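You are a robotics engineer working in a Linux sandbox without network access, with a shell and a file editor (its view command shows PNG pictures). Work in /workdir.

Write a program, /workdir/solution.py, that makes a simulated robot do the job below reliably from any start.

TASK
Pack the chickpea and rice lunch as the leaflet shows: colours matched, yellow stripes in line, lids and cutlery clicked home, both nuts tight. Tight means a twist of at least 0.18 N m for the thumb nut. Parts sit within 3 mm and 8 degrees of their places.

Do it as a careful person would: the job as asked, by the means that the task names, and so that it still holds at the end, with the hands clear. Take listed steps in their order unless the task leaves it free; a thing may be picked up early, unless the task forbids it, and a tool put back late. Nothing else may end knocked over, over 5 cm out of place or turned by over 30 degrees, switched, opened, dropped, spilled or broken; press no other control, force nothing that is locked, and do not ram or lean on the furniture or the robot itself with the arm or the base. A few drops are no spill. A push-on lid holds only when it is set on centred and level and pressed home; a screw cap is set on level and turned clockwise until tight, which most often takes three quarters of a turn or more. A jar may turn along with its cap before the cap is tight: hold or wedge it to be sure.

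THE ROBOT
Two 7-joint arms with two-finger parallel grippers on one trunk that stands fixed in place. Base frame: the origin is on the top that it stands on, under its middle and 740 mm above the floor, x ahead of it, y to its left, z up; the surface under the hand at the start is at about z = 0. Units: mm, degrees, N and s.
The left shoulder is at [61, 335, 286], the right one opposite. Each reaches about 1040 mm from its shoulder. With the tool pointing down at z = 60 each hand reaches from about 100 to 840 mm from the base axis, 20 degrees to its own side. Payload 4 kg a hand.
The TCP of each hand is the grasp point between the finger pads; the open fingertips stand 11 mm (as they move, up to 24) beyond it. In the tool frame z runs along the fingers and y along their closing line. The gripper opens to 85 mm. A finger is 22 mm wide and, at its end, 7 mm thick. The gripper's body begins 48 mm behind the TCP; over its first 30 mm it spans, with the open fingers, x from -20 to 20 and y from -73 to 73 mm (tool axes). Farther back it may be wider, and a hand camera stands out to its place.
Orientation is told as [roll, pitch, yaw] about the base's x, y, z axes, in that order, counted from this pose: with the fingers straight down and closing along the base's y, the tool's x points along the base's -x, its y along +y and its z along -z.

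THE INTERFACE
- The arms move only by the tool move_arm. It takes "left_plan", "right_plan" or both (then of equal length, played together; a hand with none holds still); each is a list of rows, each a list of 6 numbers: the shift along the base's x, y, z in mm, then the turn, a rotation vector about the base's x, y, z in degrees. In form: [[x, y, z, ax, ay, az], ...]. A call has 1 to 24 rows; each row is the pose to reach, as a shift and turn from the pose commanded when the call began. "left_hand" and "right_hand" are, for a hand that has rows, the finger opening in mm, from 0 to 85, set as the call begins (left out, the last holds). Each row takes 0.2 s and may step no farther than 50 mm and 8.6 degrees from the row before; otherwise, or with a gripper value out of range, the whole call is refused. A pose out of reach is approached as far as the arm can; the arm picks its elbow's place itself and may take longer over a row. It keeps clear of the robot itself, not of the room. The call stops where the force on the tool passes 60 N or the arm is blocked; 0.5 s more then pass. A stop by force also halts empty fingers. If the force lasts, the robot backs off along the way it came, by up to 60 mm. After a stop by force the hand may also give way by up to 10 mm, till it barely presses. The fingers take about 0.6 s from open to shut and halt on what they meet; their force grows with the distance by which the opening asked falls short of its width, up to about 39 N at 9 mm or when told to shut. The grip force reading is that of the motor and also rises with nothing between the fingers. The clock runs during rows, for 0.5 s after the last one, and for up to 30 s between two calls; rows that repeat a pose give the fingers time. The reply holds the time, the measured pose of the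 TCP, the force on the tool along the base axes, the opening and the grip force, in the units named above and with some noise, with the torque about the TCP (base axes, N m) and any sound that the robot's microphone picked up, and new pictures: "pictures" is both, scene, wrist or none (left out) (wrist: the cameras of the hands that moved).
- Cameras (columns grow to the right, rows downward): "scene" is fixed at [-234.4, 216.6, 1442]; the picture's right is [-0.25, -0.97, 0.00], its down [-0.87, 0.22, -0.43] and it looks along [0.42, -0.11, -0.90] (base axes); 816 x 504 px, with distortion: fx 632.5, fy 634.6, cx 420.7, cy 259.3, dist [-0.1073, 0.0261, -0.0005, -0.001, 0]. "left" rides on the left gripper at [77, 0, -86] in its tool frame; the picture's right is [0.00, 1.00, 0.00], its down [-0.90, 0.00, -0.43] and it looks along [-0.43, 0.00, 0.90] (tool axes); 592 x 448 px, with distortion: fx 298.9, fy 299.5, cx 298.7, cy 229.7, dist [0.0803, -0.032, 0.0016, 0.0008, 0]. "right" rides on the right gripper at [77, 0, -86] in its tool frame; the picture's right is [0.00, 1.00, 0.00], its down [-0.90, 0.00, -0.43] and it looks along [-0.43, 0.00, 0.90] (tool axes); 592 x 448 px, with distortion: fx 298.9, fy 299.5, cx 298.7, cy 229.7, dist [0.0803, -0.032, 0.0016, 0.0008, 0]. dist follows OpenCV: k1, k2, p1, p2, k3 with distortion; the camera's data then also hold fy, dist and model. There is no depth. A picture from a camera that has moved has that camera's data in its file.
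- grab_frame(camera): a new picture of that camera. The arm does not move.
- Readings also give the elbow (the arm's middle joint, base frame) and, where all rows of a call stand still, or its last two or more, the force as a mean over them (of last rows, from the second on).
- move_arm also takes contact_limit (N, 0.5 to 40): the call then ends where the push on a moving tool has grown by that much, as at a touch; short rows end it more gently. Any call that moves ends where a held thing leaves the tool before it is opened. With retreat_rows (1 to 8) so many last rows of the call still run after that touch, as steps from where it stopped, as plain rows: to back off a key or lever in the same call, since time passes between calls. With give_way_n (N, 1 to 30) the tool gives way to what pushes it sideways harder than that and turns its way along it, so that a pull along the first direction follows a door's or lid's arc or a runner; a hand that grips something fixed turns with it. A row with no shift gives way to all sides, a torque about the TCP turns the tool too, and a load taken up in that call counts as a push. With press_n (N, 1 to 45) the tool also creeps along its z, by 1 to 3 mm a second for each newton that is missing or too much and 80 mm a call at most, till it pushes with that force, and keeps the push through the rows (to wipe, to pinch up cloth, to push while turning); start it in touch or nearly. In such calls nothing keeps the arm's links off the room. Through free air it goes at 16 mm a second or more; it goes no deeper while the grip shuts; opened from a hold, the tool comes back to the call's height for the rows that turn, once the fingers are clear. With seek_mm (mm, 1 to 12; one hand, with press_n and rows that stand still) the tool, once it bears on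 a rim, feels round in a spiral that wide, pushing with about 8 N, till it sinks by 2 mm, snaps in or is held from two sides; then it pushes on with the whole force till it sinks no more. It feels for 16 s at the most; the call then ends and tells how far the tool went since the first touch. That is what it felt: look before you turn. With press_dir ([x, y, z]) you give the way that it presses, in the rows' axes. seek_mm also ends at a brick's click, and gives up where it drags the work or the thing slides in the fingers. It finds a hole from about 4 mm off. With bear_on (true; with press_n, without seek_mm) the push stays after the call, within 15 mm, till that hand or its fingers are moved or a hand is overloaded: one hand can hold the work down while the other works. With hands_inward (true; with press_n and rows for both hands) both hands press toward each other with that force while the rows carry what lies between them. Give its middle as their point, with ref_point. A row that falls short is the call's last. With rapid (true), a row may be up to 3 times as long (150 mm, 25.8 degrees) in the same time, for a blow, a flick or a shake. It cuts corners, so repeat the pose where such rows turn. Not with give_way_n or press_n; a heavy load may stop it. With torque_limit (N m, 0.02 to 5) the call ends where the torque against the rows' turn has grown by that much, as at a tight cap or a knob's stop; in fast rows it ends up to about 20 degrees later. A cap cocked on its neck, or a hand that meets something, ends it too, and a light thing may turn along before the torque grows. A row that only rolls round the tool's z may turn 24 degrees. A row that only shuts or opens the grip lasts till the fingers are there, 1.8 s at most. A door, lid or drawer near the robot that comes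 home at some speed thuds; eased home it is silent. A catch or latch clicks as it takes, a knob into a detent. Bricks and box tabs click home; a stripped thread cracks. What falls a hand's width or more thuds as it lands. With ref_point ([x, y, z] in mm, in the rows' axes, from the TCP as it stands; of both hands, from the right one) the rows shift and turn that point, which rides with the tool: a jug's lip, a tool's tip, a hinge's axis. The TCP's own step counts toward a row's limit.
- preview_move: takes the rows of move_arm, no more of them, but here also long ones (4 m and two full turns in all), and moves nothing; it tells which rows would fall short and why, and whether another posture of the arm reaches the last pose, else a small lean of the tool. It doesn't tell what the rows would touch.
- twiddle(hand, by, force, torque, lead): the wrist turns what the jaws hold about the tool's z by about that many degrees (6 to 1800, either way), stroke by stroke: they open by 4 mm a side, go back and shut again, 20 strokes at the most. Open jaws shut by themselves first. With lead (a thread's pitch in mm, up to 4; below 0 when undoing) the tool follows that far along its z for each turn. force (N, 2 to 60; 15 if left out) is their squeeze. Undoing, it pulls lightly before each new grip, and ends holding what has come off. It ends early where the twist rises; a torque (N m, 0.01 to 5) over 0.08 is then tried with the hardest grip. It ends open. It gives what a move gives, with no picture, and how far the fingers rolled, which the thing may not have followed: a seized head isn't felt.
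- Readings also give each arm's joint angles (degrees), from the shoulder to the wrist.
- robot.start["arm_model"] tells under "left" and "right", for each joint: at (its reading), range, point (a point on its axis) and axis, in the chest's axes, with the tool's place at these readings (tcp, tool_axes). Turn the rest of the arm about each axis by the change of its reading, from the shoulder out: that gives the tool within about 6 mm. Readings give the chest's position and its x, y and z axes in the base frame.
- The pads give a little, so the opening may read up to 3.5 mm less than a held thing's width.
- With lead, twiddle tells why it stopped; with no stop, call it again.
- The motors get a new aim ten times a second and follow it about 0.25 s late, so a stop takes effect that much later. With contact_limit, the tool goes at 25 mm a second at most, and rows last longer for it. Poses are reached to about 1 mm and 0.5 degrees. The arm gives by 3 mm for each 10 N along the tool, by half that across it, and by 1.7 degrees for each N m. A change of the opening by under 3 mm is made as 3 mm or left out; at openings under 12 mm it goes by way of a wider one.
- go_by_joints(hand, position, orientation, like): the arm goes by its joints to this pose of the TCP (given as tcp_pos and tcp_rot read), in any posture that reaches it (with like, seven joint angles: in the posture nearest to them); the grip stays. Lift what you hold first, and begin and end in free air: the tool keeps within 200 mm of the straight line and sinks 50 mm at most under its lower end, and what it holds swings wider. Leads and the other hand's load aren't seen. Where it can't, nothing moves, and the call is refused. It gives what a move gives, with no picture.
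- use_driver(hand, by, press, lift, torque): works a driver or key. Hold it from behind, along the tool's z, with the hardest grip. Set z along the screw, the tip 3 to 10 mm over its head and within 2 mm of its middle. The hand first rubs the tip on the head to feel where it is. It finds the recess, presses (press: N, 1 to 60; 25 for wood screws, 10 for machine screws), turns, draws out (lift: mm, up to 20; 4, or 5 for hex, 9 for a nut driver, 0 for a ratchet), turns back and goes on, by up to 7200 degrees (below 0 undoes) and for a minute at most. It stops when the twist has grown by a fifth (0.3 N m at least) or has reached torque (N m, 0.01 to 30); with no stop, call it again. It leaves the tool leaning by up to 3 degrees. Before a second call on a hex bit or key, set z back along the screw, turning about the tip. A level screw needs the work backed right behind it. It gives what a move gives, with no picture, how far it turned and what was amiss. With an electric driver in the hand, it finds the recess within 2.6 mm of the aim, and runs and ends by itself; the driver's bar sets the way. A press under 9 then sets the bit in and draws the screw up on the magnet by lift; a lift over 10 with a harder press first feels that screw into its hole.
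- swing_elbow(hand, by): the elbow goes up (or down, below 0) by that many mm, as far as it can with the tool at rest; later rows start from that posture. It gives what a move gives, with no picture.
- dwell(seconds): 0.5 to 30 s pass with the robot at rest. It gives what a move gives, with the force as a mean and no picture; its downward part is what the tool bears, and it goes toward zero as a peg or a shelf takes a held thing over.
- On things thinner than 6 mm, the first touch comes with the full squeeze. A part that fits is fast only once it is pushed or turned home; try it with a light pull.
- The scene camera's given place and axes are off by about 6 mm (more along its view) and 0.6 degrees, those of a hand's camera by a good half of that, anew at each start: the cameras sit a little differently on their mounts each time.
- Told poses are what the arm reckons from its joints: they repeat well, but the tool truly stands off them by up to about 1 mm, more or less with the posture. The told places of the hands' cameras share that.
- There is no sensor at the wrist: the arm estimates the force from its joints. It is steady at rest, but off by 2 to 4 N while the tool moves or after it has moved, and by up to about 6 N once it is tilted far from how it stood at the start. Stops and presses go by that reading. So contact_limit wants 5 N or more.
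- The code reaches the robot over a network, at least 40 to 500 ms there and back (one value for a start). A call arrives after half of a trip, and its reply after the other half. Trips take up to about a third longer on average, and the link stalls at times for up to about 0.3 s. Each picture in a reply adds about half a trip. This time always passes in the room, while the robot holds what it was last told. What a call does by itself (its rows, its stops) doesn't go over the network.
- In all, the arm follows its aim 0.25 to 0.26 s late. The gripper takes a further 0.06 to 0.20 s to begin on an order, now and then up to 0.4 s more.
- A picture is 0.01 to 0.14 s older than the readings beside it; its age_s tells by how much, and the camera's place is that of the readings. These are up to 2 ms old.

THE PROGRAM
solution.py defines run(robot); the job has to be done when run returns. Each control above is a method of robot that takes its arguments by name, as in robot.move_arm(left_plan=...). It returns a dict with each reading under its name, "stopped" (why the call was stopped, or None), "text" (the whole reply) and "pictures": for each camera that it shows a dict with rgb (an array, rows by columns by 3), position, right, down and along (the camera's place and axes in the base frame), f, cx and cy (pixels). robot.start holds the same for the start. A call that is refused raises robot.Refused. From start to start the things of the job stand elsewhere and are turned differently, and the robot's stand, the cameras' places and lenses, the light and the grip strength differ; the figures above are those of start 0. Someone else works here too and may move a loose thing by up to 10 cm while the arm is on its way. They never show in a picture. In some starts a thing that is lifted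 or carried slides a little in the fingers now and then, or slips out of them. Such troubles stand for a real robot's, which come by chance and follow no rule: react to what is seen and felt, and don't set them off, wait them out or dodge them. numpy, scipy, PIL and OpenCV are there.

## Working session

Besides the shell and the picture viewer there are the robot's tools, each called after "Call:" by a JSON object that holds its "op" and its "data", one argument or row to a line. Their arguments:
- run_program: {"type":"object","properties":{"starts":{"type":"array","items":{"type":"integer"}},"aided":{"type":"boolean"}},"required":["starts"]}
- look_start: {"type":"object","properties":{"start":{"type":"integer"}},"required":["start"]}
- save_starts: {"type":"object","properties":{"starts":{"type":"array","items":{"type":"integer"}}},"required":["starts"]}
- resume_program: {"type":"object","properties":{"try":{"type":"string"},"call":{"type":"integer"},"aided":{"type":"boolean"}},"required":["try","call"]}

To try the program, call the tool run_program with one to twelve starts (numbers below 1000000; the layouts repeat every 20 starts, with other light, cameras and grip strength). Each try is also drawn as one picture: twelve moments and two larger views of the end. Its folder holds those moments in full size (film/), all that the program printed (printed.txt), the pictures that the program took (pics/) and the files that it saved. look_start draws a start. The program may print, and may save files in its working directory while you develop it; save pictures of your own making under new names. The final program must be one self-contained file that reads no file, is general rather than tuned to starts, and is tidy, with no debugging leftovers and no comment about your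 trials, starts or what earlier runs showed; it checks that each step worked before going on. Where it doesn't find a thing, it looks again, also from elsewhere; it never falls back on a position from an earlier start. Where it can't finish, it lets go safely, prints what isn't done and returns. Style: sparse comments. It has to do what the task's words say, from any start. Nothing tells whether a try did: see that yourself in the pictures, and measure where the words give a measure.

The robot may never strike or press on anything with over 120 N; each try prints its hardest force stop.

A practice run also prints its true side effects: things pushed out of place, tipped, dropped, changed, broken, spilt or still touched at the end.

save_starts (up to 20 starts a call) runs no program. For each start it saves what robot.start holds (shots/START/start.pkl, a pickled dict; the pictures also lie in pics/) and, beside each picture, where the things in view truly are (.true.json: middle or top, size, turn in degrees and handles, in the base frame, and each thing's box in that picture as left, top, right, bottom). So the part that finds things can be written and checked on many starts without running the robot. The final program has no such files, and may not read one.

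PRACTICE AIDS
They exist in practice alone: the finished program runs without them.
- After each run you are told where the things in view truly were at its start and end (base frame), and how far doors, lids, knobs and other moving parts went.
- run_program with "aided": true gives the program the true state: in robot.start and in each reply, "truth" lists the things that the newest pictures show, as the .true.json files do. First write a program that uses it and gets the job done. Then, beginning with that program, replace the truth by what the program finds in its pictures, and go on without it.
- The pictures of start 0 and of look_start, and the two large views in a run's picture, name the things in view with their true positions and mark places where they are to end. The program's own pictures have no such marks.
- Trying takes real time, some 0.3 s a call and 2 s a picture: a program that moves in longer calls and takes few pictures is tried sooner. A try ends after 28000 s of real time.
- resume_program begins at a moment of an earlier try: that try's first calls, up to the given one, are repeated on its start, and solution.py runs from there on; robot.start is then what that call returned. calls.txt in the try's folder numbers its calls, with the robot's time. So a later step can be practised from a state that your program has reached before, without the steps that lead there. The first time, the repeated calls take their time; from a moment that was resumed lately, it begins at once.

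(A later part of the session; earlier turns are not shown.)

Call:
{"op": "run_program", "data": {
  "starts": [165,167,168,169,170,171,172,173,174,175,176,177]
}}

```text
start 165: the program ran to its end; ended at 1672 s after 700 calls; force stops 0; side effects: none; picture: runs/049_start165/film.png
truly, at the start (base frame, mm): deep lunch tier middle [473.0, 160.0, 70.0], turned -90.0 degrees; rice tub middle [238.0, 605.0, 28.0], turned 106.0 degrees; chickpea tub middle [267.0, 495.0, 29.0], turned 57.0 degrees; shallow lunch tier middle [500.0, 428.0, 28.0], turned -178.0 degrees; cilantro pot middle [404.0, -17.0, 21.0], turned 102.0 degrees; lemon pot middle [262.0, 159.0, 21.0], turned -7.0 degrees; yogurt pot middle [178.0, -240.0, 19.0], turned 178.0 degrees; chili pot middle [177.0, 221.0, 19.0], turned -137.0 degrees; lunch box cover middle [451.0, -195.0, 24.0], turned -81.0 degrees; rice tub lid middle [305.0, 285.0, 12.0], turned -92.0 degrees; chickpea tub lid middle [305.0, 373.0, 12.0], turned -92.0 degrees; green pot cap middle [308.0, -58.0, 12.0], turned 168.0 degrees; yellow pot cap middle [331.0, -287.0, 10.0], turned -8.0 degrees; blue pot cap middle [225.0, -87.0, 12.0], turned 31.0 degrees; orange pot cap middle [243.0, -302.0, 6.0], turned -166.0 degrees; lunch spoon middle [186.0, 21.0, 11.0], turned -38.0 degrees
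truly, at the end (base frame, mm): deep lunch tier middle [472.0, 160.0, 70.0], turned -91.0 degrees; shallow lunch tier middle [473.0, 159.0, 90.0], turned -91.0 degrees; lunch box cover middle [472.0, 159.0, 130.0], turned -91.0 degrees; lunch spoon middle [436.0, 160.0, 123.0], turned -91.0 degrees; lunch fork middle [508.0, 159.0, 123.0], turned -91.0 degrees; thumb nut middle [474.0, 266.0, 127.0], turned -97.0 degrees; thumb nut middle [471.0, 54.0, 127.0], turned 86.0 degrees; address label middle [220.0, -592.0, 75.0], turned -90.0 degrees; label feeder middle [246.0, -593.0, 38.0], turned -90.0 degrees; brown carton left top flap middle [205.0, -807.0, 9.0], turned to 0.0 degrees (shut 90.0, open 0.0); brown carton front top flap middle [209.0, -843.0, 2.0], turned to 0.0 degrees (shut 90.0, open 0.0); leaflet middle [469.0, -928.0, 133.0], turned -90.0 degrees; brown carton left wall middle [115.0, -807.0, 9.0], turned to 2.0 degrees (shut 90.0, open 0.0); chickpea carton middle [48.0, -643.0, 21.0], turned 0.0 degrees; leaflet middle [-150.0, 873.0, 363.0], turned 180.0 degrees; brown carton left bottom flap middle [25.0, -807.0, 9.0], turned to 0.0 degrees (shut 90.0, open 0.0)
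truly, parts that move: brown carton left top flap turns from 90 (shut) to 0 (open) degrees: 0 at the start, 0 to 0 on the way, 0 at the end; brown carton front top flap turns from 90 (shut) to 0 (open) degrees: 0 at the start, 0 to 0 on the way, 0 at the end; brown carton left wall turns from 90 (shut) to 0 (open) degrees: 2 at the start, 2 to 2 on the way, 2 at the end; brown carton left bottom flap turns from 90 (shut) to 0 (open) degrees: 0 at the start, 0 to 0 on the way, 0 at the end
The lunch is packed.

start 167: the program ran to its end; ended at 3007 s after 1047 calls; force stops 0; side effects: none; picture: runs/049_start167/film.png
truly, at the start (base frame, mm): deep lunch tier middle [473.0, 160.0, 70.0], turned -90.0 degrees; rice tub middle [281.0, 596.0, 29.0], turned -89.0 degrees; chickpea tub middle [311.0, 430.0, 29.0], turned 175.0 degrees; shallow lunch tier middle [533.0, 461.0, 28.0], turned -67.0 degrees; cilantro pot middle [335.0, -120.0, 21.0], turned -15.0 degrees; lemon pot middle [403.0, -302.0, 15.0], turned 153.0 degrees; yogurt pot middle [335.0, -266.0, 21.0], turned 3.0 degrees; chili pot middle [201.0, 74.0, 21.0], turned 148.0 degrees; lunch box cover middle [475.0, -140.0, 24.0], turned -90.0 degrees; rice tub lid middle [345.0, 316.0, 12.0], turned -102.0 degrees; chickpea tub lid middle [179.0, 392.0, 11.0], turned 100.0 degrees; green pot cap middle [311.0, -21.0, 12.0], turned -149.0 degrees; yellow pot cap middle [197.0, -250.0, 12.0], turned -104.0 degrees; blue pot cap middle [174.0, -59.0, 9.0], turned 52.0 degrees; orange pot cap middle [278.0, -184.0, 12.0], turned 75.0 degrees; lunch spoon middle [255.0, 141.0, 12.0], turned -90.0 degrees
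truly, at the end (base frame, mm): deep lunch tier middle [475.0, 162.0, 70.0], turned -91.0 degrees; shallow lunch tier middle [475.0, 161.0, 90.0], turned -91.0 degrees; lunch box cover middle [475.0, 162.0, 130.0], turned -91.0 degrees; lunch spoon middle [439.0, 163.0, 123.0], turned -91.0 degrees; lunch fork middle [511.0, 162.0, 123.0], turned -91.0 degrees; thumb nut middle [476.0, 268.0, 127.0], turned -61.0 degrees; thumb nut middle [473.0, 56.0, 127.0], turned -142.0 degrees; address label middle [220.0, -592.0, 75.0], turned -90.0 degrees; label feeder middle [246.0, -593.0, 38.0], turned -90.0 degrees; brown carton left top flap middle [205.0, -807.0, 9.0], turned to 0.0 degrees (shut 90.0, open 0.0); brown carton front top flap middle [209.0, -843.0, 2.0], turned to 0.0 degrees (shut 90.0, open 0.0); leaflet middle [469.0, -928.0, 133.0], turned -90.0 degrees; brown carton left wall middle [115.0, -807.0, 9.0], turned to 2.0 degrees (shut 90.0, open 0.0); chickpea carton middle [48.0, -643.0, 21.0], turned 0.0 degrees; leaflet middle [-150.0, 873.0, 363.0], turned 180.0 degrees; brown carton left bottom flap middle [25.0, -807.0, 9.0], turned to 0.0 degrees (shut 90.0, open 0.0)
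truly, parts that move: brown carton left top flap turns from 90 (shut) to 0 (open) degrees: 0 at the start, 0 to 0 on the way, 0 at the end; brown carton front top flap turns from 90 (shut) to 0 (open) degrees: 0 at the start, 0 to 0 on the way, 0 at the end; brown carton left wall turns from 90 (shut) to 0 (open) degrees: 2 at the start, 2 to 2 on the way, 2 at the end; brown carton left bottom flap turns from 90 (shut) to 0 (open) degrees: 0 at the start, 0 to 0 on the way, 0 at the end
the red tub slipped out of the fingers; trying again
the red tub is not where it was; trying again
the red tub is not where it was; trying again
the fingers met something at the red tub; trying again
the red tub is not where it was; trying again
the red tub is not where it was; trying again
the red tub is not where it was; trying again
the red tub is not where it was; trying again
the red tub is not where it was; trying again
the red tub is not where it was; trying again
the red tub is not between the fingers; trying again
the fingers met something at the red tub; trying again
the red tub is not where it was; trying again
the red tub is not where it was; trying again
the red tub is not where it was; trying again
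the fingers met something at the red tub; trying again
the red tub is not where it was; trying again
The lunch is packed.

start 168: the program ran to its end; ended at 1729 s after 734 calls; force stops 0; side effects: none; picture: runs/049_start168/film.png
truly, at the start (base frame, mm): deep lunch tier middle [475.0, 191.0, 70.0], turned -90.0 degrees; rice tub middle [275.0, 621.0, 29.0], turned 134.0 degrees; chickpea tub middle [334.0, 471.0, 29.0], turned -35.0 degrees; shallow lunch tier middle [515.0, 526.0, 28.0], turned -100.0 degrees; cilantro pot middle [352.0, -137.0, 21.0], turned 4.0 degrees; lemon pot middle [419.0, 28.0, 21.0], turned -150.0 degrees; yogurt pot middle [361.0, -202.0, 21.0], turned 138.0 degrees; chili pot middle [219.0, -298.0, 15.0], turned -124.0 degrees; lunch box cover middle [480.0, -174.0, 24.0], turned -97.0 degrees; rice tub lid middle [179.0, 201.0, 10.0], turned 7.0 degrees; chickpea tub lid middle [181.0, 447.0, 11.0], turned -84.0 degrees; green pot cap middle [193.0, -2.0, 12.0], turned 12.0 degrees; yellow pot cap middle [194.0, 99.0, 12.0], turned -120.0 degrees; blue pot cap middle [348.0, -25.0, 12.0], turned -62.0 degrees; orange pot cap middle [261.0, -3.0, 12.0], turned -9.0 degrees; lunch spoon middle [257.0, 172.0, 12.0], turned -90.0 degrees
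truly, at the end (base frame, mm): deep lunch tier middle [477.0, 192.0, 70.0], turned -91.0 degrees; shallow lunch tier middle [477.0, 191.0, 90.0], turned -91.0 degrees; lunch box cover middle [477.0, 192.0, 130.0], turned -91.0 degrees; lunch spoon middle [441.0, 193.0, 123.0], turned -91.0 degrees; lunch fork middle [513.0, 191.0, 123.0], turned -91.0 degrees; thumb nut middle [475.0, 86.0, 127.0], turned -45.0 degrees; thumb nut middle [478.0, 298.0, 127.0], turned 58.0 degrees; address label middle [220.0, -592.0, 75.0], turned -90.0 degrees; label feeder middle [246.0, -593.0, 38.0], turned -90.0 degrees; brown carton left top flap middle [205.0, -807.0, 9.0], turned to 0.0 degrees (shut 90.0, open 0.0); brown carton front top flap middle [209.0, -843.0, 2.0], turned to 0.0 degrees (shut 90.0, open 0.0); leaflet middle [469.0, -928.0, 133.0], turned -90.0 degrees; brown carton left wall middle [115.0, -807.0, 9.0], turned to 2.0 degrees (shut 90.0, open 0.0); chickpea carton middle [48.0, -643.0, 21.0], turned 0.0 degrees; leaflet middle [-150.0, 873.0, 363.0], turned 180.0 degrees; brown carton left bottom flap middle [25.0, -807.0, 9.0], turned to 0.0 degrees (shut 90.0, open 0.0)
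truly, parts that move: brown carton left top flap turns from 90 (shut) to 0 (open) degrees: 0 at the start, 0 to 0 on the way, 0 at the end; brown carton front top flap turns from 90 (shut) to 0 (open) degrees: 0 at the start, 0 to 0 on the way, 0 at the end; brown carton left wall turns from 90 (shut) to 0 (open) degrees: 2 at the start, 2 to 2 on the way, 2 at the end; brown carton left bottom flap turns from 90 (shut) to 0 (open) degrees: 0 at the start, 0 to 0 on the way, 0 at the end
the red lid is not where it was; trying again
the nut is not between the fingers; trying again
the fork slipped out of the fingers; trying again
The lunch is packed.

start 169: the program ran to its end; ended at 1875 s after 724 calls; force stops 0; side effects: none; picture: runs/049_start169/film.png
truly, at the start (base frame, mm): deep lunch tier middle [473.0, 160.0, 70.0], turned -90.0 degrees; rice tub middle [328.0, 626.0, 27.0], turned 136.0 degrees; chickpea tub middle [182.0, 305.0, 28.0], turned 51.0 degrees; shallow lunch tier middle [520.0, 456.0, 28.0], turned 167.0 degrees; cilantro pot middle [323.0, -178.0, 21.0], turned -177.0 degrees; lemon pot middle [377.0, 0.0, 21.0], turned 160.0 degrees; yogurt pot middle [343.0, -253.0, 21.0], turned -26.0 degrees; chili pot middle [178.0, -158.0, 19.0], turned 138.0 degrees; lunch box cover middle [475.0, -140.0, 24.0], turned -90.0 degrees; rice tub lid middle [305.0, 285.0, 12.0], turned -92.0 degrees; chickpea tub lid middle [252.0, 482.0, 12.0], turned -102.0 degrees; green pot cap middle [183.0, 66.0, 10.0], turned -103.0 degrees; blue pot cap middle [179.0, -15.0, 10.0], turned 27.0 degrees; orange pot cap middle [330.0, -66.0, 12.0], turned -169.0 degrees; lunch spoon middle [253.0, 108.0, 12.0], turned 78.0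 degrees; lunch fork middle [315.0, 141.0, 12.0], turned -90.0 degrees
truly, at the end (base frame, mm): deep lunch tier middle [474.0, 161.0, 70.0], turned -90.0 degrees; shallow lunch tier middle [474.0, 160.0, 90.0], turned -90.0 degrees; lunch box cover middle [474.0, 160.0, 130.0], turned -90.0 degrees; lunch spoon middle [438.0, 161.0, 123.0], turned -90.0 degrees; lunch fork middle [510.0, 160.0, 123.0], turned -90.0 degrees; thumb nut middle [473.0, 55.0, 127.0], turned 120.0 degrees; thumb nut middle [474.0, 267.0, 127.0], turned -104.0 degrees; address label middle [220.0, -592.0, 75.0], turned -90.0 degrees; label feeder middle [246.0, -593.0, 38.0], turned -90.0 degrees; brown carton left top flap middle [205.0, -807.0, 9.0], turned to 0.0 degrees (shut 90.0, open 0.0); brown carton front top flap middle [209.0, -843.0, 2.0], turned to 0.0 degrees (shut 90.0, open 0.0); leaflet middle [469.0, -928.0, 133.0], turned -90.0 degrees; brown carton left wall middle [115.0, -807.0, 9.0], turned to 2.0 degrees (shut 90.0, open 0.0); chickpea carton middle [48.0, -643.0, 21.0], turned 0.0 degrees; leaflet middle [-150.0, 873.0, 363.0], turned 180.0 degrees; brown carton left bottom flap middle [25.0, -807.0, 9.0], turned to 0.0 degrees (shut 90.0, open 0.0)
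truly, parts that move: brown carton left top flap turns from 90 (shut) to 0 (open) degrees: 0 at the start, 0 to 0 on the way, 0 at the end; brown carton front top flap turns from 90 (shut) to 0 (open) degrees: 0 at the start, 0 to 0 on the way, 0 at the end; brown carton left wall turns from 90 (shut) to 0 (open) degrees: 2 at the start, 2 to 2 on the way, 2 at the end; brown carton left bottom flap turns from 90 (shut) to 0 (open) degrees: 0 at the start, 0 to 0 on the way, 0 at the end
The lunch is packed.

start 170: the program ran to its end; ended at 1645 s after 727 calls; force stops 0; side effects: none; picture: runs/049_start170/film.png
truly, at the start (base frame, mm): deep lunch tier middle [472.0, 160.0, 70.0], turned 89.0 degrees; rice tub middle [253.0, 676.0, 27.0], turned 117.0 degrees; chickpea tub middle [200.0, 470.0, 29.0], turned -113.0 degrees; shallow lunch tier middle [544.0, 392.0, 28.0], turned 19.0 degrees; cilantro pot middle [177.0, 79.0, 19.0], turned 30.0 degrees; lemon pot middle [336.0, 40.0, 21.0], turned -74.0 degrees; yogurt pot middle [342.0, -235.0, 20.0], turned -136.0 degrees; chili pot middle [262.0, -254.0, 15.0], turned -107.0 degrees; lunch box cover middle [475.0, -90.0, 24.0], turned -90.0 degrees; rice tub lid middle [305.0, 335.0, 12.0], turned -92.0 degrees; chickpea tub lid middle [350.0, 433.0, 12.0], turned -179.0 degrees; green pot cap middle [344.0, -104.0, 12.0], turned -83.0 degrees; yellow pot cap middle [187.0, -191.0, 11.0], turned 132.0 degrees; blue pot cap middle [382.0, -22.0, 12.0], turned 180.0 degrees; orange pot cap middle [225.0, -100.0, 12.0], turned -179.0 degrees; lunch spoon middle [221.0, 196.0, 12.0], turned 35.0 degrees
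truly, at the end (base frame, mm): deep lunch tier middle [471.0, 161.0, 70.0], turned 89.0 degrees; shallow lunch tier middle [472.0, 161.0, 90.0], turned 88.0 degrees; lunch box cover middle [471.0, 161.0, 130.0], turned 89.0 degrees; lunch spoon middle [507.0, 159.0, 123.0], turned 88.0 degrees; lunch fork middle [435.0, 161.0, 123.0], turned 89.0 degrees; thumb nut middle [474.0, 267.0, 127.0], turned -156.0 degrees; thumb nut middle [469.0, 55.0, 127.0], turned -68.0 degrees; address label middle [220.0, -542.0, 75.0], turned -90.0 degrees; brown carton left top flap middle [205.0, -757.0, 9.0], turned to 0.0 degrees (shut 90.0, open 0.0); leaflet middle [469.0, -878.0, 133.0], turned -90.0 degrees; brown carton front top flap middle [209.0, -793.0, 2.0], turned to 0.0 degrees (shut 90.0, open 0.0); brown carton left wall middle [115.0, -757.0, 9.0], turned to 2.0 degrees (shut 90.0, open 0.0); label feeder middle [246.0, -543.0, 38.0], turned -90.0 degrees; brown carton middle [115.0, -793.0, 2.0], turned -90.0 degrees; brown carton back top flap middle [209.0, -962.0, 12.0], turned to 0.0 degrees (shut 90.0, open 0.0); brown carton left bottom flap middle [25.0, -757.0, 9.0], turned to 0.0 degrees (shut 90.0, open 0.0)
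truly, parts that move: brown carton left top flap turns from 90 (shut) to 0 (open) degrees: 0 at the start, 0 to 0 on the way, 0 at the end; brown carton front top flap turns from 90 (shut) to 0 (open) degrees: 0 at the start, 0 to 0 on the way, 0 at the end; brown carton left wall turns from 90 (shut) to 0 (open) degrees: 2 at the start, 2 to 2 on the way, 2 at the end; brown carton back top flap turns from 90 (shut) to 0 (open) degrees: 0 at the start, 0 to 0 on the way, 0 at the end; brown carton left bottom flap turns from 90 (shut) to 0 (open) degrees: 0 at the start, 0 to 0 on the way, 0 at the end
The lunch is packed.

start 171: the program ran to its end; ended at 1646 s after 686 calls; force stops 0; side effects: none; picture: runs/049_start171/film.png
truly, at the start (base frame, mm): deep lunch tier middle [423.0, 110.0, 70.0], turned -90.0 degrees; rice tub middle [201.0, 534.0, 29.0], turned -22.0 degrees; chickpea tub middle [255.0, 410.0, 29.0], turned -88.0 degrees; shallow lunch tier middle [444.0, 365.0, 28.0], turned 98.0 degrees; cilantro pot middle [235.0, -309.0, 21.0], turned 8.0 degrees; lemon pot middle [247.0, -206.0, 21.0], turned 122.0 degrees; yogurt pot middle [313.0, -246.0, 21.0], turned -30.0 degrees; chili pot middle [129.0, 46.0, 19.0], turned 96.0 degrees; lunch box cover middle [425.0, -190.0, 24.0], turned -90.0 degrees; rice tub lid middle [294.0, 229.0, 12.0], turned 75.0 degrees; chickpea tub lid middle [255.0, 323.0, 12.0], turned -92.0 degrees; green pot cap middle [143.0, -302.0, 12.0], turned 1.0 degrees; yellow pot cap middle [177.0, -216.0, 12.0], turned 111.0 degrees; blue pot cap middle [275.0, 137.0, 12.0], turned 110.0 degrees; orange pot cap middle [137.0, -132.0, 11.0], turned -14.0 degrees; lunch spoon middle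 [133.0, 196.0, 10.0], turned -102.0 degrees
truly, at the end (base frame, mm): deep lunch tier middle [423.0, 110.0, 70.0], turned -90.0 degrees; shallow lunch tier middle [424.0, 110.0, 90.0], turned -90.0 degrees; lunch box cover middle [423.0, 110.0, 130.0], turned -90.0 degrees; lunch spoon middle [387.0, 111.0, 123.0], turned -90.0 degrees; lunch fork middle [459.0, 110.0, 123.0], turned -90.0 degrees; thumb nut middle [423.0, 4.0, 127.0], turned -126.0 degrees; thumb nut middle [424.0, 216.0, 127.0], turned -165.0 degrees; address label middle [170.0, -642.0, 75.0], turned -90.0 degrees; label feeder middle [196.0, -643.0, 38.0], turned -90.0 degrees; brown carton left top flap middle [155.0, -857.0, 9.0], turned to 0.0 degrees (shut 90.0, open 0.0); leaflet middle [419.0, -978.0, 133.0], turned -90.0 degrees; brown carton front top flap middle [159.0, -893.0, 2.0], turned to 0.0 degrees (shut 90.0, open 0.0); brown carton left wall middle [65.0, -857.0, 9.0], turned to 2.0 degrees (shut 90.0, open 0.0); chickpea carton middle [-2.0, -692.0, 21.0], turned 0.0 degrees; brown carton middle [65.0, -893.0, 2.0], turned -90.0 degrees
truly, parts that move: brown carton left top flap turns from 90 (shut) to 0 (open) degrees: 0 at the start, 0 to 0 on the way, 0 at the end; brown carton front top flap turns from 90 (shut) to 0 (open) degrees: 0 at the start, 0 to 0 on the way, 0 at the end; brown carton left wall turns from 90 (shut) to 0 (open) degrees: 2 at the start, 2 to 2 on the way, 2 at the end
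The lunch is packed.

start 172: the program ran to its end; ended at 1610 s after 695 calls; force stops 0; side effects: none; picture: runs/049_start172/film.png
truly, at the start (base frame, mm): deep lunch tier middle [473.0, 160.0, 70.0], turned -90.0 degrees; rice tub middle [253.0, 623.0, 27.0], turned 75.0 degrees; chickpea tub middle [172.0, 220.0, 27.0], turned 8.0 degrees; shallow lunch tier middle [521.0, 399.0, 28.0], turned 3.0 degrees; cilantro pot middle [384.0, -171.0, 21.0], turned 178.0 degrees; lemon pot middle [363.0, -229.0, 21.0], turned -60.0 degrees; yogurt pot middle [297.0, -296.0, 18.0], turned 81.0 degrees; chili pot middle [373.0, 71.0, 21.0], turned 7.0 degrees; lunch box cover middle [481.0, -178.0, 24.0], turned 89.0 degrees; rice tub lid middle [278.0, 499.0, 12.0], turned -88.0 degrees; chickpea tub lid middle [266.0, 392.0, 12.0], turned -4.0 degrees; green pot cap middle [198.0, 15.0, 12.0], turned -59.0 degrees; yellow pot cap middle [188.0, -298.0, 9.0], turned -16.0 degrees; blue pot cap middle [205.0, -73.0, 12.0], turned -142.0 degrees; orange pot cap middle [176.0, -164.0, 9.0], turned -51.0 degrees; lunch spoon middle [211.0, 100.0, 12.0], turned 5.0 degrees
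truly, at the end (base frame, mm): deep lunch tier middle [474.0, 159.0, 70.0], turned -91.0 degrees; shallow lunch tier middle [474.0, 160.0, 90.0], turned -91.0 degrees; lunch box cover middle [474.0, 160.0, 130.0], turned -91.0 degrees; lunch spoon middle [438.0, 161.0, 123.0], turned -91.0 degrees; lunch fork middle [510.0, 160.0, 123.0], turned -91.0 degrees; thumb nut middle [475.0, 265.0, 127.0], turned 127.0 degrees; thumb nut middle [472.0, 53.0, 127.0], turned -23.0 degrees; address label middle [220.0, -592.0, 75.0], turned -90.0 degrees; label feeder middle [246.0, -593.0, 38.0], turned -90.0 degrees; brown carton left top flap middle [205.0, -807.0, 9.0], turned to 0.0 degrees (shut 90.0, open 0.0); brown carton front top flap middle [209.0, -843.0, 2.0], turned to 0.0 degrees (shut 90.0, open 0.0); leaflet middle [469.0, -928.0, 133.0], turned -90.0 degrees; brown carton left wall middle [115.0, -807.0, 9.0], turned to 2.0 degrees (shut 90.0, open 0.0); chickpea carton middle [48.0, -643.0, 21.0], turned 0.0 degrees; brown carton left bottom flap middle [25.0, -807.0, 9.0], turned to 0.0 degrees (shut 90.0, open 0.0)
truly, parts that move: brown carton left top flap turns from 90 (shut) to 0 (open) degrees: 0 at the start, 0 to 0 on the way, 0 at the end; brown carton front top flap turns from 90 (shut) to 0 (open) degrees: 0 at the start, 0 to 0 on the way, 0 at the end; brown carton left wall turns from 90 (shut) to 0 (open) degrees: 2 at the start, 2 to 2 on the way, 2 at the end; brown carton left bottom flap turns from 90 (shut) to 0 (open) degrees: 0 at the start, 0 to 0 on the way, 0 at the end
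The lunch is packed.

start 173: the program ran to its end; ended at 1723 s after 729 calls; force stops 0; side effects: none; picture: runs/049_start173/film.png
truly, at the start (base frame, mm): deep lunch tier middle [473.0, 160.0, 70.0], turned -90.0 degrees; rice tub middle [328.0, 602.0, 29.0], turned 53.0 degrees; chickpea tub middle [305.0, 460.0, 29.0], turned -88.0 degrees; shallow lunch tier middle [547.0, 458.0, 28.0], turned 7.0 degrees; cilantro pot middle [281.0, 34.0, 21.0], turned 36.0 degrees; lemon pot middle [343.0, -148.0, 21.0], turned -58.0 degrees; yogurt pot middle [173.0, -190.0, 18.0], turned -143.0 degrees; chili pot middle [375.0, -69.0, 21.0], turned -136.0 degrees; lunch box cover middle [475.0, -140.0, 24.0], turned -90.0 degrees; rice tub lid middle [179.0, 227.0, 11.0], turned -87.0 degrees; chickpea tub lid middle [305.0, 373.0, 12.0], turned -92.0 degrees; green pot cap middle [192.0, -64.0, 12.0], turned 47.0 degrees; yellow pot cap middle [463.0, -304.0, 6.0], turned -7.0 degrees; blue pot cap middle [313.0, -297.0, 9.0], turned -103.0 degrees; orange pot cap middle [231.0, -267.0, 12.0], turned -21.0 degrees; lunch spoon middle [182.0, 58.0, 9.0], turned -93.0 degrees
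truly, at the end (base frame, mm): deep lunch tier middle [473.0, 161.0, 70.0], turned -90.0 degrees; shallow lunch tier middle [473.0, 161.0, 90.0], turned -90.0 degrees; lunch box cover middle [473.0, 161.0, 130.0], turned -90.0 degrees; lunch spoon middle [437.0, 162.0, 123.0], turned -90.0 degrees; lunch fork middle [509.0, 162.0, 123.0], turned -90.0 degrees; thumb nut middle [473.0, 267.0, 127.0], turned -158.0 degrees; thumb nut middle [474.0, 55.0, 127.0], turned -88.0 degrees; address label middle [220.0, -592.0, 75.0], turned -90.0 degrees; label feeder middle [246.0, -593.0, 38.0], turned -90.0 degrees; brown carton left top flap middle [205.0, -807.0, 9.0], turned to 0.0 degrees (shut 90.0, open 0.0); brown carton front top flap middle [209.0, -843.0, 2.0], turned to 0.0 degrees (shut 90.0, open 0.0); leaflet middle [469.0, -928.0, 133.0], turned -90.0 degrees; brown carton left wall middle [115.0, -807.0, 9.0], turned to 2.0 degrees (shut 90.0, open 0.0); chickpea carton middle [48.0, -643.0, 21.0], turned 0.0 degrees; brown carton left bottom flap middle [25.0, -807.0, 9.0], turned to 0.0 degrees (shut 90.0, open 0.0)
truly, parts that move: brown carton left top flap turns from 90 (shut) to 0 (open) degrees: 0 at the start, 0 to 0 on the way, 0 at the end; brown carton front top flap turns from 90 (shut) to 0 (open) degrees: 0 at the start, 0 to 0 on the way, 0 at the end; brown carton left wall turns from 90 (shut) to 0 (open) degrees: 2 at the start, 2 to 2 on the way, 2 at the end; brown carton left bottom flap turns from 90 (shut) to 0 (open) degrees: 0 at the start, 0 to 0 on the way, 0 at the end
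the white tub is not where it was; trying again
The lunch is packed.

start 174: the program ran to its end; ended at 1578 s after 705 calls; force stops 0; side effects: none; picture: runs/049_start174/film.png
truly, at the start (base frame, mm): deep lunch tier middle [473.0, 160.0, 70.0], turned -90.0 degrees; rice tub middle [236.0, 559.0, 29.0], turned -35.0 degrees; chickpea tub middle [305.0, 460.0, 29.0], turned -88.0 degrees; shallow lunch tier middle [495.0, 427.0, 28.0], turned -55.0 degrees; cilantro pot middle [184.0, -125.0, 20.0], turned 49.0 degrees; lemon pot middle [207.0, 104.0, 21.0], turned -1.0 degrees; yogurt pot middle [255.0, -204.0, 21.0], turned 137.0 degrees; chili pot middle [474.0, -71.0, 21.0], turned 41.0 degrees; lunch box cover middle [446.0, -247.0, 24.0], turned 75.0 degrees; rice tub lid middle [187.0, 249.0, 11.0], turned -13.0 degrees; chickpea tub lid middle [305.0, 373.0, 12.0], turned -92.0 degrees; green pot cap middle [187.0, -262.0, 10.0], turned -81.0 degrees; yellow pot cap middle [194.0, -7.0, 12.0], turned -160.0 degrees; blue pot cap middle [381.0, -18.0, 12.0], turned -120.0 degrees; lunch spoon middle [255.0, 246.0, 12.0], turned -91.0 degrees; lunch fork middle [315.0, 141.0, 12.0], turned -90.0 degrees
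truly, at the end (base frame, mm): deep lunch tier middle [473.0, 161.0, 70.0], turned -90.0 degrees; shallow lunch tier middle [474.0, 161.0, 90.0], turned -90.0 degrees; lunch box cover middle [473.0, 161.0, 130.0], turned -90.0 degrees; lunch spoon middle [437.0, 161.0, 123.0], turned -90.0 degrees; lunch fork middle [509.0, 162.0, 123.0], turned -90.0 degrees; thumb nut middle [472.0, 267.0, 127.0], turned 135.0 degrees; thumb nut middle [473.0, 55.0, 127.0], turned -69.0 degrees; address label middle [220.0, -592.0, 75.0], turned -90.0 degrees; label feeder middle [246.0, -593.0, 38.0], turned -90.0 degrees; brown carton left top flap middle [205.0, -807.0, 9.0], turned to 0.0 degrees (shut 90.0, open 0.0); brown carton front top flap middle [209.0, -843.0, 2.0], turned to 0.0 degrees (shut 90.0, open 0.0); leaflet middle [469.0, -928.0, 133.0], turned -90.0 degrees; brown carton left wall middle [115.0, -807.0, 9.0], turned to 2.0 degrees (shut 90.0, open 0.0); chickpea carton middle [48.0, -643.0, 21.0], turned 0.0 degrees; leaflet middle [-150.0, 873.0, 363.0], turned 180.0 degrees; brown carton left bottom flap middle [25.0, -807.0, 9.0], turned to 0.0 degrees (shut 90.0, open 0.0)
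truly, parts that move: brown carton left top flap turns from 90 (shut) to 0 (open) degrees: 0 at the start, 0 to 0 on the way, 0 at the end; brown carton front top flap turns from 90 (shut) to 0 (open) degrees: 0 at the start, 0 to 0 on the way, 0 at the end; brown carton left wall turns from 90 (shut) to 0 (open) degrees: 2 at the start, 2 to 2 on the way, 2 at the end; brown carton left bottom flap turns from 90 (shut) to 0 (open) degrees: 0 at the start, 0 to 0 on the way, 0 at the end
the nut is not between the fingers; trying again
The lunch is packed.

start 175: the program did not end by itself; ended at 137 s after 56 calls; force stops 0; side effects: none; picture: runs/049_start175/film.png
truly, at the start (base frame, mm): deep lunch tier middle [473.0, 60.0, 70.0], turned -90.0 degrees; rice tub middle [355.0, 444.0, 29.0], turned -164.0 degrees; chickpea tub middle [186.0, 138.0, 29.0], turned -170.0 degrees; shallow lunch tier middle [475.0, 360.0, 28.0], turned -90.0 degrees; cilantro pot middle [373.0, -270.0, 21.0], turned 8.0 degrees; lemon pot middle [292.0, -390.0, 19.0], turned -171.0 degrees; yogurt pot middle [368.0, -370.0, 21.0], turned -150.0 degrees; chili pot middle [194.0, -394.0, 18.0], turned 97.0 degrees; lunch box cover middle [475.0, -240.0, 24.0], turned -90.0 degrees; rice tub lid middle [338.0, 176.0, 12.0], turned -70.0 degrees; chickpea tub lid middle [305.0, 273.0, 12.0], turned -92.0 degrees; green pot cap middle [193.0, -76.0, 12.0], turned -87.0 degrees; yellow pot cap middle [175.0, -260.0, 9.0], turned 5.0 degrees; blue pot cap middle [268.0, -160.0, 12.0], turned -125.0 degrees; orange pot cap middle [186.0, -183.0, 11.0], turned 109.0 degrees; lunch spoon middle [319.0, 20.0, 12.0], turned 173.0 degrees
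truly, at the end (base frame, mm): deep lunch tier middle [473.0, 60.0, 70.0], turned -90.0 degrees; rice tub middle [355.0, 444.0, 29.0], turned -164.0 degrees; chickpea tub middle [186.0, 138.0, 29.0], turned -170.0 degrees; shallow lunch tier middle [475.0, 360.0, 28.0], turned -90.0 degrees; cilantro pot middle [373.0, -270.0, 21.0], turned 8.0 degrees; lemon pot middle [292.0, -390.0, 19.0], turned -171.0 degrees; yogurt pot middle [368.0, -370.0, 21.0], turned -150.0 degrees; chili pot middle [194.0, -394.0, 18.0], turned 97.0 degrees; lunch box cover middle [475.0, -240.0, 24.0], turned -90.0 degrees; rice tub lid middle [338.0, 176.0, 12.0], turned -70.0 degrees; chickpea tub lid middle [305.0, 273.0, 12.0], turned -92.0 degrees; green pot cap middle [193.0, -76.0, 12.0], turned -87.0 degrees; yellow pot cap middle [175.0, -260.0, 9.0], turned 5.0 degrees; blue pot cap middle [268.0, -160.0, 12.0], turned -125.0 degrees; orange pot cap middle [186.0, -183.0, 11.0], turned 109.0 degrees; lunch spoon middle [319.0, 20.0, 12.0], turned 173.0 degrees

start 176: the program ran to its end; ended at 1696 s after 742 calls; force stops 0; side effects: none; picture: runs/049_start176/film.png
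truly, at the start (base frame, mm): deep lunch tier middle [473.0, 110.0, 70.0], turned -90.0 degrees; rice tub middle [401.0, 562.0, 28.0], turned 40.0 degrees; chickpea tub middle [184.0, 411.0, 28.0], turned 153.0 degrees; shallow lunch tier middle [501.0, 362.0, 28.0], turned -42.0 degrees; cilantro pot middle [350.0, -233.0, 21.0], turned -15.0 degrees; lemon pot middle [375.0, -3.0, 21.0], turned -70.0 degrees; yogurt pot middle [193.0, -169.0, 21.0], turned -84.0 degrees; chili pot middle [369.0, 156.0, 21.0], turned -109.0 degrees; lunch box cover middle [475.0, -190.0, 24.0], turned -90.0 degrees; rice tub lid middle [305.0, 235.0, 12.0], turned -92.0 degrees; chickpea tub lid middle [305.0, 323.0, 12.0], turned -92.0 degrees; green pot cap middle [370.0, 85.0, 12.0], turned -153.0 degrees; yellow pot cap middle [238.0, -337.0, 10.0], turned 58.0 degrees; blue pot cap middle [187.0, 103.0, 11.0], turned -59.0 degrees; orange pot cap middle [260.0, -201.0, 12.0], turned -90.0 degrees; lunch spoon middle [309.0, -102.0, 12.0], turned -124.0 degrees
truly, at the end (base frame, mm): deep lunch tier middle [474.0, 113.0, 70.0], turned -91.0 degrees; shallow lunch tier middle [474.0, 113.0, 90.0], turned -91.0 degrees; lunch box cover middle [473.0, 113.0, 130.0], turned -91.0 degrees; lunch spoon middle [437.0, 114.0, 123.0], turned -91.0 degrees; lunch fork middle [509.0, 113.0, 123.0], turned -91.0 degrees; thumb nut middle [473.0, 7.0, 127.0], turned 161.0 degrees; thumb nut middle [475.0, 219.0, 127.0], turned 60.0 degrees; address label middle [220.0, -642.0, 75.0], turned -90.0 degrees; label feeder middle [246.0, -643.0, 38.0], turned -90.0 degrees; brown carton left top flap middle [205.0, -857.0, 9.0], turned to 0.0 degrees (shut 90.0, open 0.0); brown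 carton front top flap middle [209.0, -893.0, 2.0], turned to 0.0 degrees (shut 90.0, open 0.0); brown carton left wall middle [115.0, -857.0, 9.0], turned to 2.0 degrees (shut 90.0, open 0.0); chickpea carton middle [48.0, -692.0, 21.0], turned 0.0 degrees; leaflet middle [-150.0, 823.0, 363.0], turned 180.0 degrees; leaflet middle [469.0, -978.0, 133.0], turned -90.0 degrees; brown carton middle [115.0, -893.0, 2.0], turned -90.0 degrees
truly, parts that move: brown carton left top flap turns from 90 (shut) to 0 (open) degrees: 0 at the start, 0 to 0 on the way, 0 at the end; brown carton front top flap turns from 90 (shut) to 0 (open) degrees: 0 at the start, 0 to 0 on the way, 0 at the end; brown carton left wall turns from 90 (shut) to 0 (open) degrees: 2 at the start, 2 to 2 on the way, 2 at the end
The lunch is packed.

start 177: the program ran to its end; ended at 1811 s after 794 calls; force stops 0; side effects: none; picture: runs/049_start177/film.png
truly, at the start (base frame, mm): deep lunch tier middle [463.0, 182.0, 70.0], turned -88.0 degrees; rice tub middle [267.0, 606.0, 29.0], turned -4.0 degrees; chickpea tub middle [287.0, 477.0, 29.0], turned -86.0 degrees; shallow lunch tier middle [463.0, 520.0, 28.0], turned 90.0 degrees; cilantro pot middle [358.0, -200.0, 21.0], turned 16.0 degrees; lemon pot middle [239.0, 102.0, 21.0], turned -30.0 degrees; yogurt pot middle [414.0, -304.0, 15.0], turned 140.0 degrees; chili pot middle [178.0, -55.0, 19.0], turned 79.0 degrees; lunch box cover middle [473.0, -118.0, 24.0], turned -88.0 degrees; rice tub lid middle [292.0, 302.0, 12.0], turned -90.0 degrees; chickpea tub lid middle [290.0, 390.0, 12.0], turned -90.0 degrees; green pot cap middle [255.0, 21.0, 12.0], turned -88.0 degrees; yellow pot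 cap middle [271.0, -243.0, 12.0], turned 25.0 degrees; blue pot cap middle [251.0, -139.0, 12.0], turned -1.0 degrees; orange pot cap middle [323.0, -51.0, 12.0], turned -113.0 degrees; lunch spoon middle [189.0, 188.0, 12.0], turned -144.0 degrees
truly, at the end (base frame, mm): deep lunch tier middle [465.0, 182.0, 70.0], turned -89.0 degrees; shallow lunch tier middle [466.0, 181.0, 90.0], turned -89.0 degrees; lunch box cover middle [465.0, 183.0, 130.0], turned -89.0 degrees; lunch spoon middle [429.0, 183.0, 123.0], turned -89.0 degrees; lunch fork middle [501.0, 184.0, 123.0], turned -89.0 degrees; thumb nut middle [463.0, 288.0, 127.0], turned 159.0 degrees; thumb nut middle [467.0, 76.0, 127.0], turned -102.0 degrees; address label middle [220.0, -592.0, 75.0], turned -90.0 degrees; label feeder middle [246.0, -593.0, 38.0], turned -90.0 degrees; brown carton left top flap middle [205.0, -807.0, 9.0], turned to 0.0 degrees (shut 90.0, open 0.0); brown carton front top flap middle [209.0, -843.0, 2.0], turned to 0.0 degrees (shut 90.0, open 0.0); leaflet middle [469.0, -928.0, 133.0], turned -90.0 degrees; brown carton left wall middle [115.0, -807.0, 9.0], turned to 2.0 degrees (shut 90.0, open 0.0); chickpea carton middle [48.0, -643.0, 21.0], turned 0.0 degrees; leaflet middle [-150.0, 873.0, 363.0], turned 180.0 degrees; brown carton left bottom flap middle [25.0, -807.0, 9.0], turned to 0.0 degrees (shut 90.0, open 0.0)
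truly, parts that move: brown carton left top flap turns from 90 (shut) to 0 (open) degrees: 0 at the start, 0 to 0 on the way, 0 at the end; brown carton front top flap turns from 90 (shut) to 0 (open) degrees: 0 at the start, 0 to 0 on the way, 0 at the end; brown carton left wall turns from 90 (shut) to 0 (open) degrees: 2 at the start, 2 to 2 on the way, 2 at the end; brown carton left bottom flap turns from 90 (shut) to 0 (open) degrees: 0 at the start, 0 to 0 on the way, 0 at the end
the white tub slipped out of the fingers; trying again
the white lid is not between the fingers; trying again
the orange pot slipped out of the fingers; trying again
The lunch is packed.
```

```bash
cd /workdir && cmp solution.py v/sol_049.py && echo same && cat runs/049_start175/printed.txt | head -30; tail -30 runs/049_start175/calls.txt; ls runs/049_start175 runs/049_start175/pics | head -60
```

```text
same
27 71.9 s move_arm
28 72.5 s preview_move
29 75.5 s move_arm
30 76.2 s preview_move
31 79.1 s move_arm
32 80.6 s preview_move
33 86.4 s move_arm
34 88.5 s move_arm
35 89.0 s preview_move
36 94.7 s move_arm
37 96.1 s move_arm
38 96.8 s preview_move
39 99.9 s move_arm
40 100.6 s preview_move
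41 103.7 s move_arm
42 104.4 s preview_move
43 107.6 s move_arm
44 108.3 s preview_move
45 111.4 s move_arm
46 112.1 s preview_move
47 117.9 s move_arm
48 118.3 s preview_move
49 124.4 s move_arm
50 125.9 s move_arm
51 126.5 s preview_move
52 129.7 s move_arm
53 130.4 s preview_move
54 133.4 s move_arm
55 134.0 s preview_move
56 136.9 s move_arm
runs/049_start175:
calls.txt
film
film.png
pics
printed.txt
solution.py

runs/049_start175/pics:
000_left.json
000_left.png
000_right.json
000_right.png
000_scene.json
000_scene.png
016_left.json
016_left.png
018_left.json
018_left.png
021_left.json
021_left.png
023_left.json
023_left.png
026_left.json
026_left.png
034_right.json
034_right.png
036_right.json
036_right.png
039_right.json
039_right.png
041_right.json
041_right.png
050_left.json
050_left.png
052_left.json
052_left.png
055_left.json
055_left.png
057_left.json
057_left.png
060_left.json
060_left.png
067_right.json
067_right.png
069_right.json
069_right.png
071_right.json
071_right.png
074_right.json
074_right.png
```

```bash
cd /workdir && export OMP_NUM_THREADS=1 OPENBLAS_NUM_THREADS=1; timeout 500 python3 t56.py 049 165:472:160:-91 167:475:162:-91 168:477:192:-91 169:474:161:-90 170:471:161:89 171:423:110:-90 172:474:159:-91 173:473:161:-90 174:473:161:-90 176:474:113:-91 177:465:182:-89; ls -la v/a.png; free -g; nproc
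```

```text
-rw-r--r-- 1 agent agent 2808368 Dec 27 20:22 v/a.png
               total        used        free      shared  buff/cache   available
Mem:               3           0           2           0           0           3
Swap:              0           0           0
1
```

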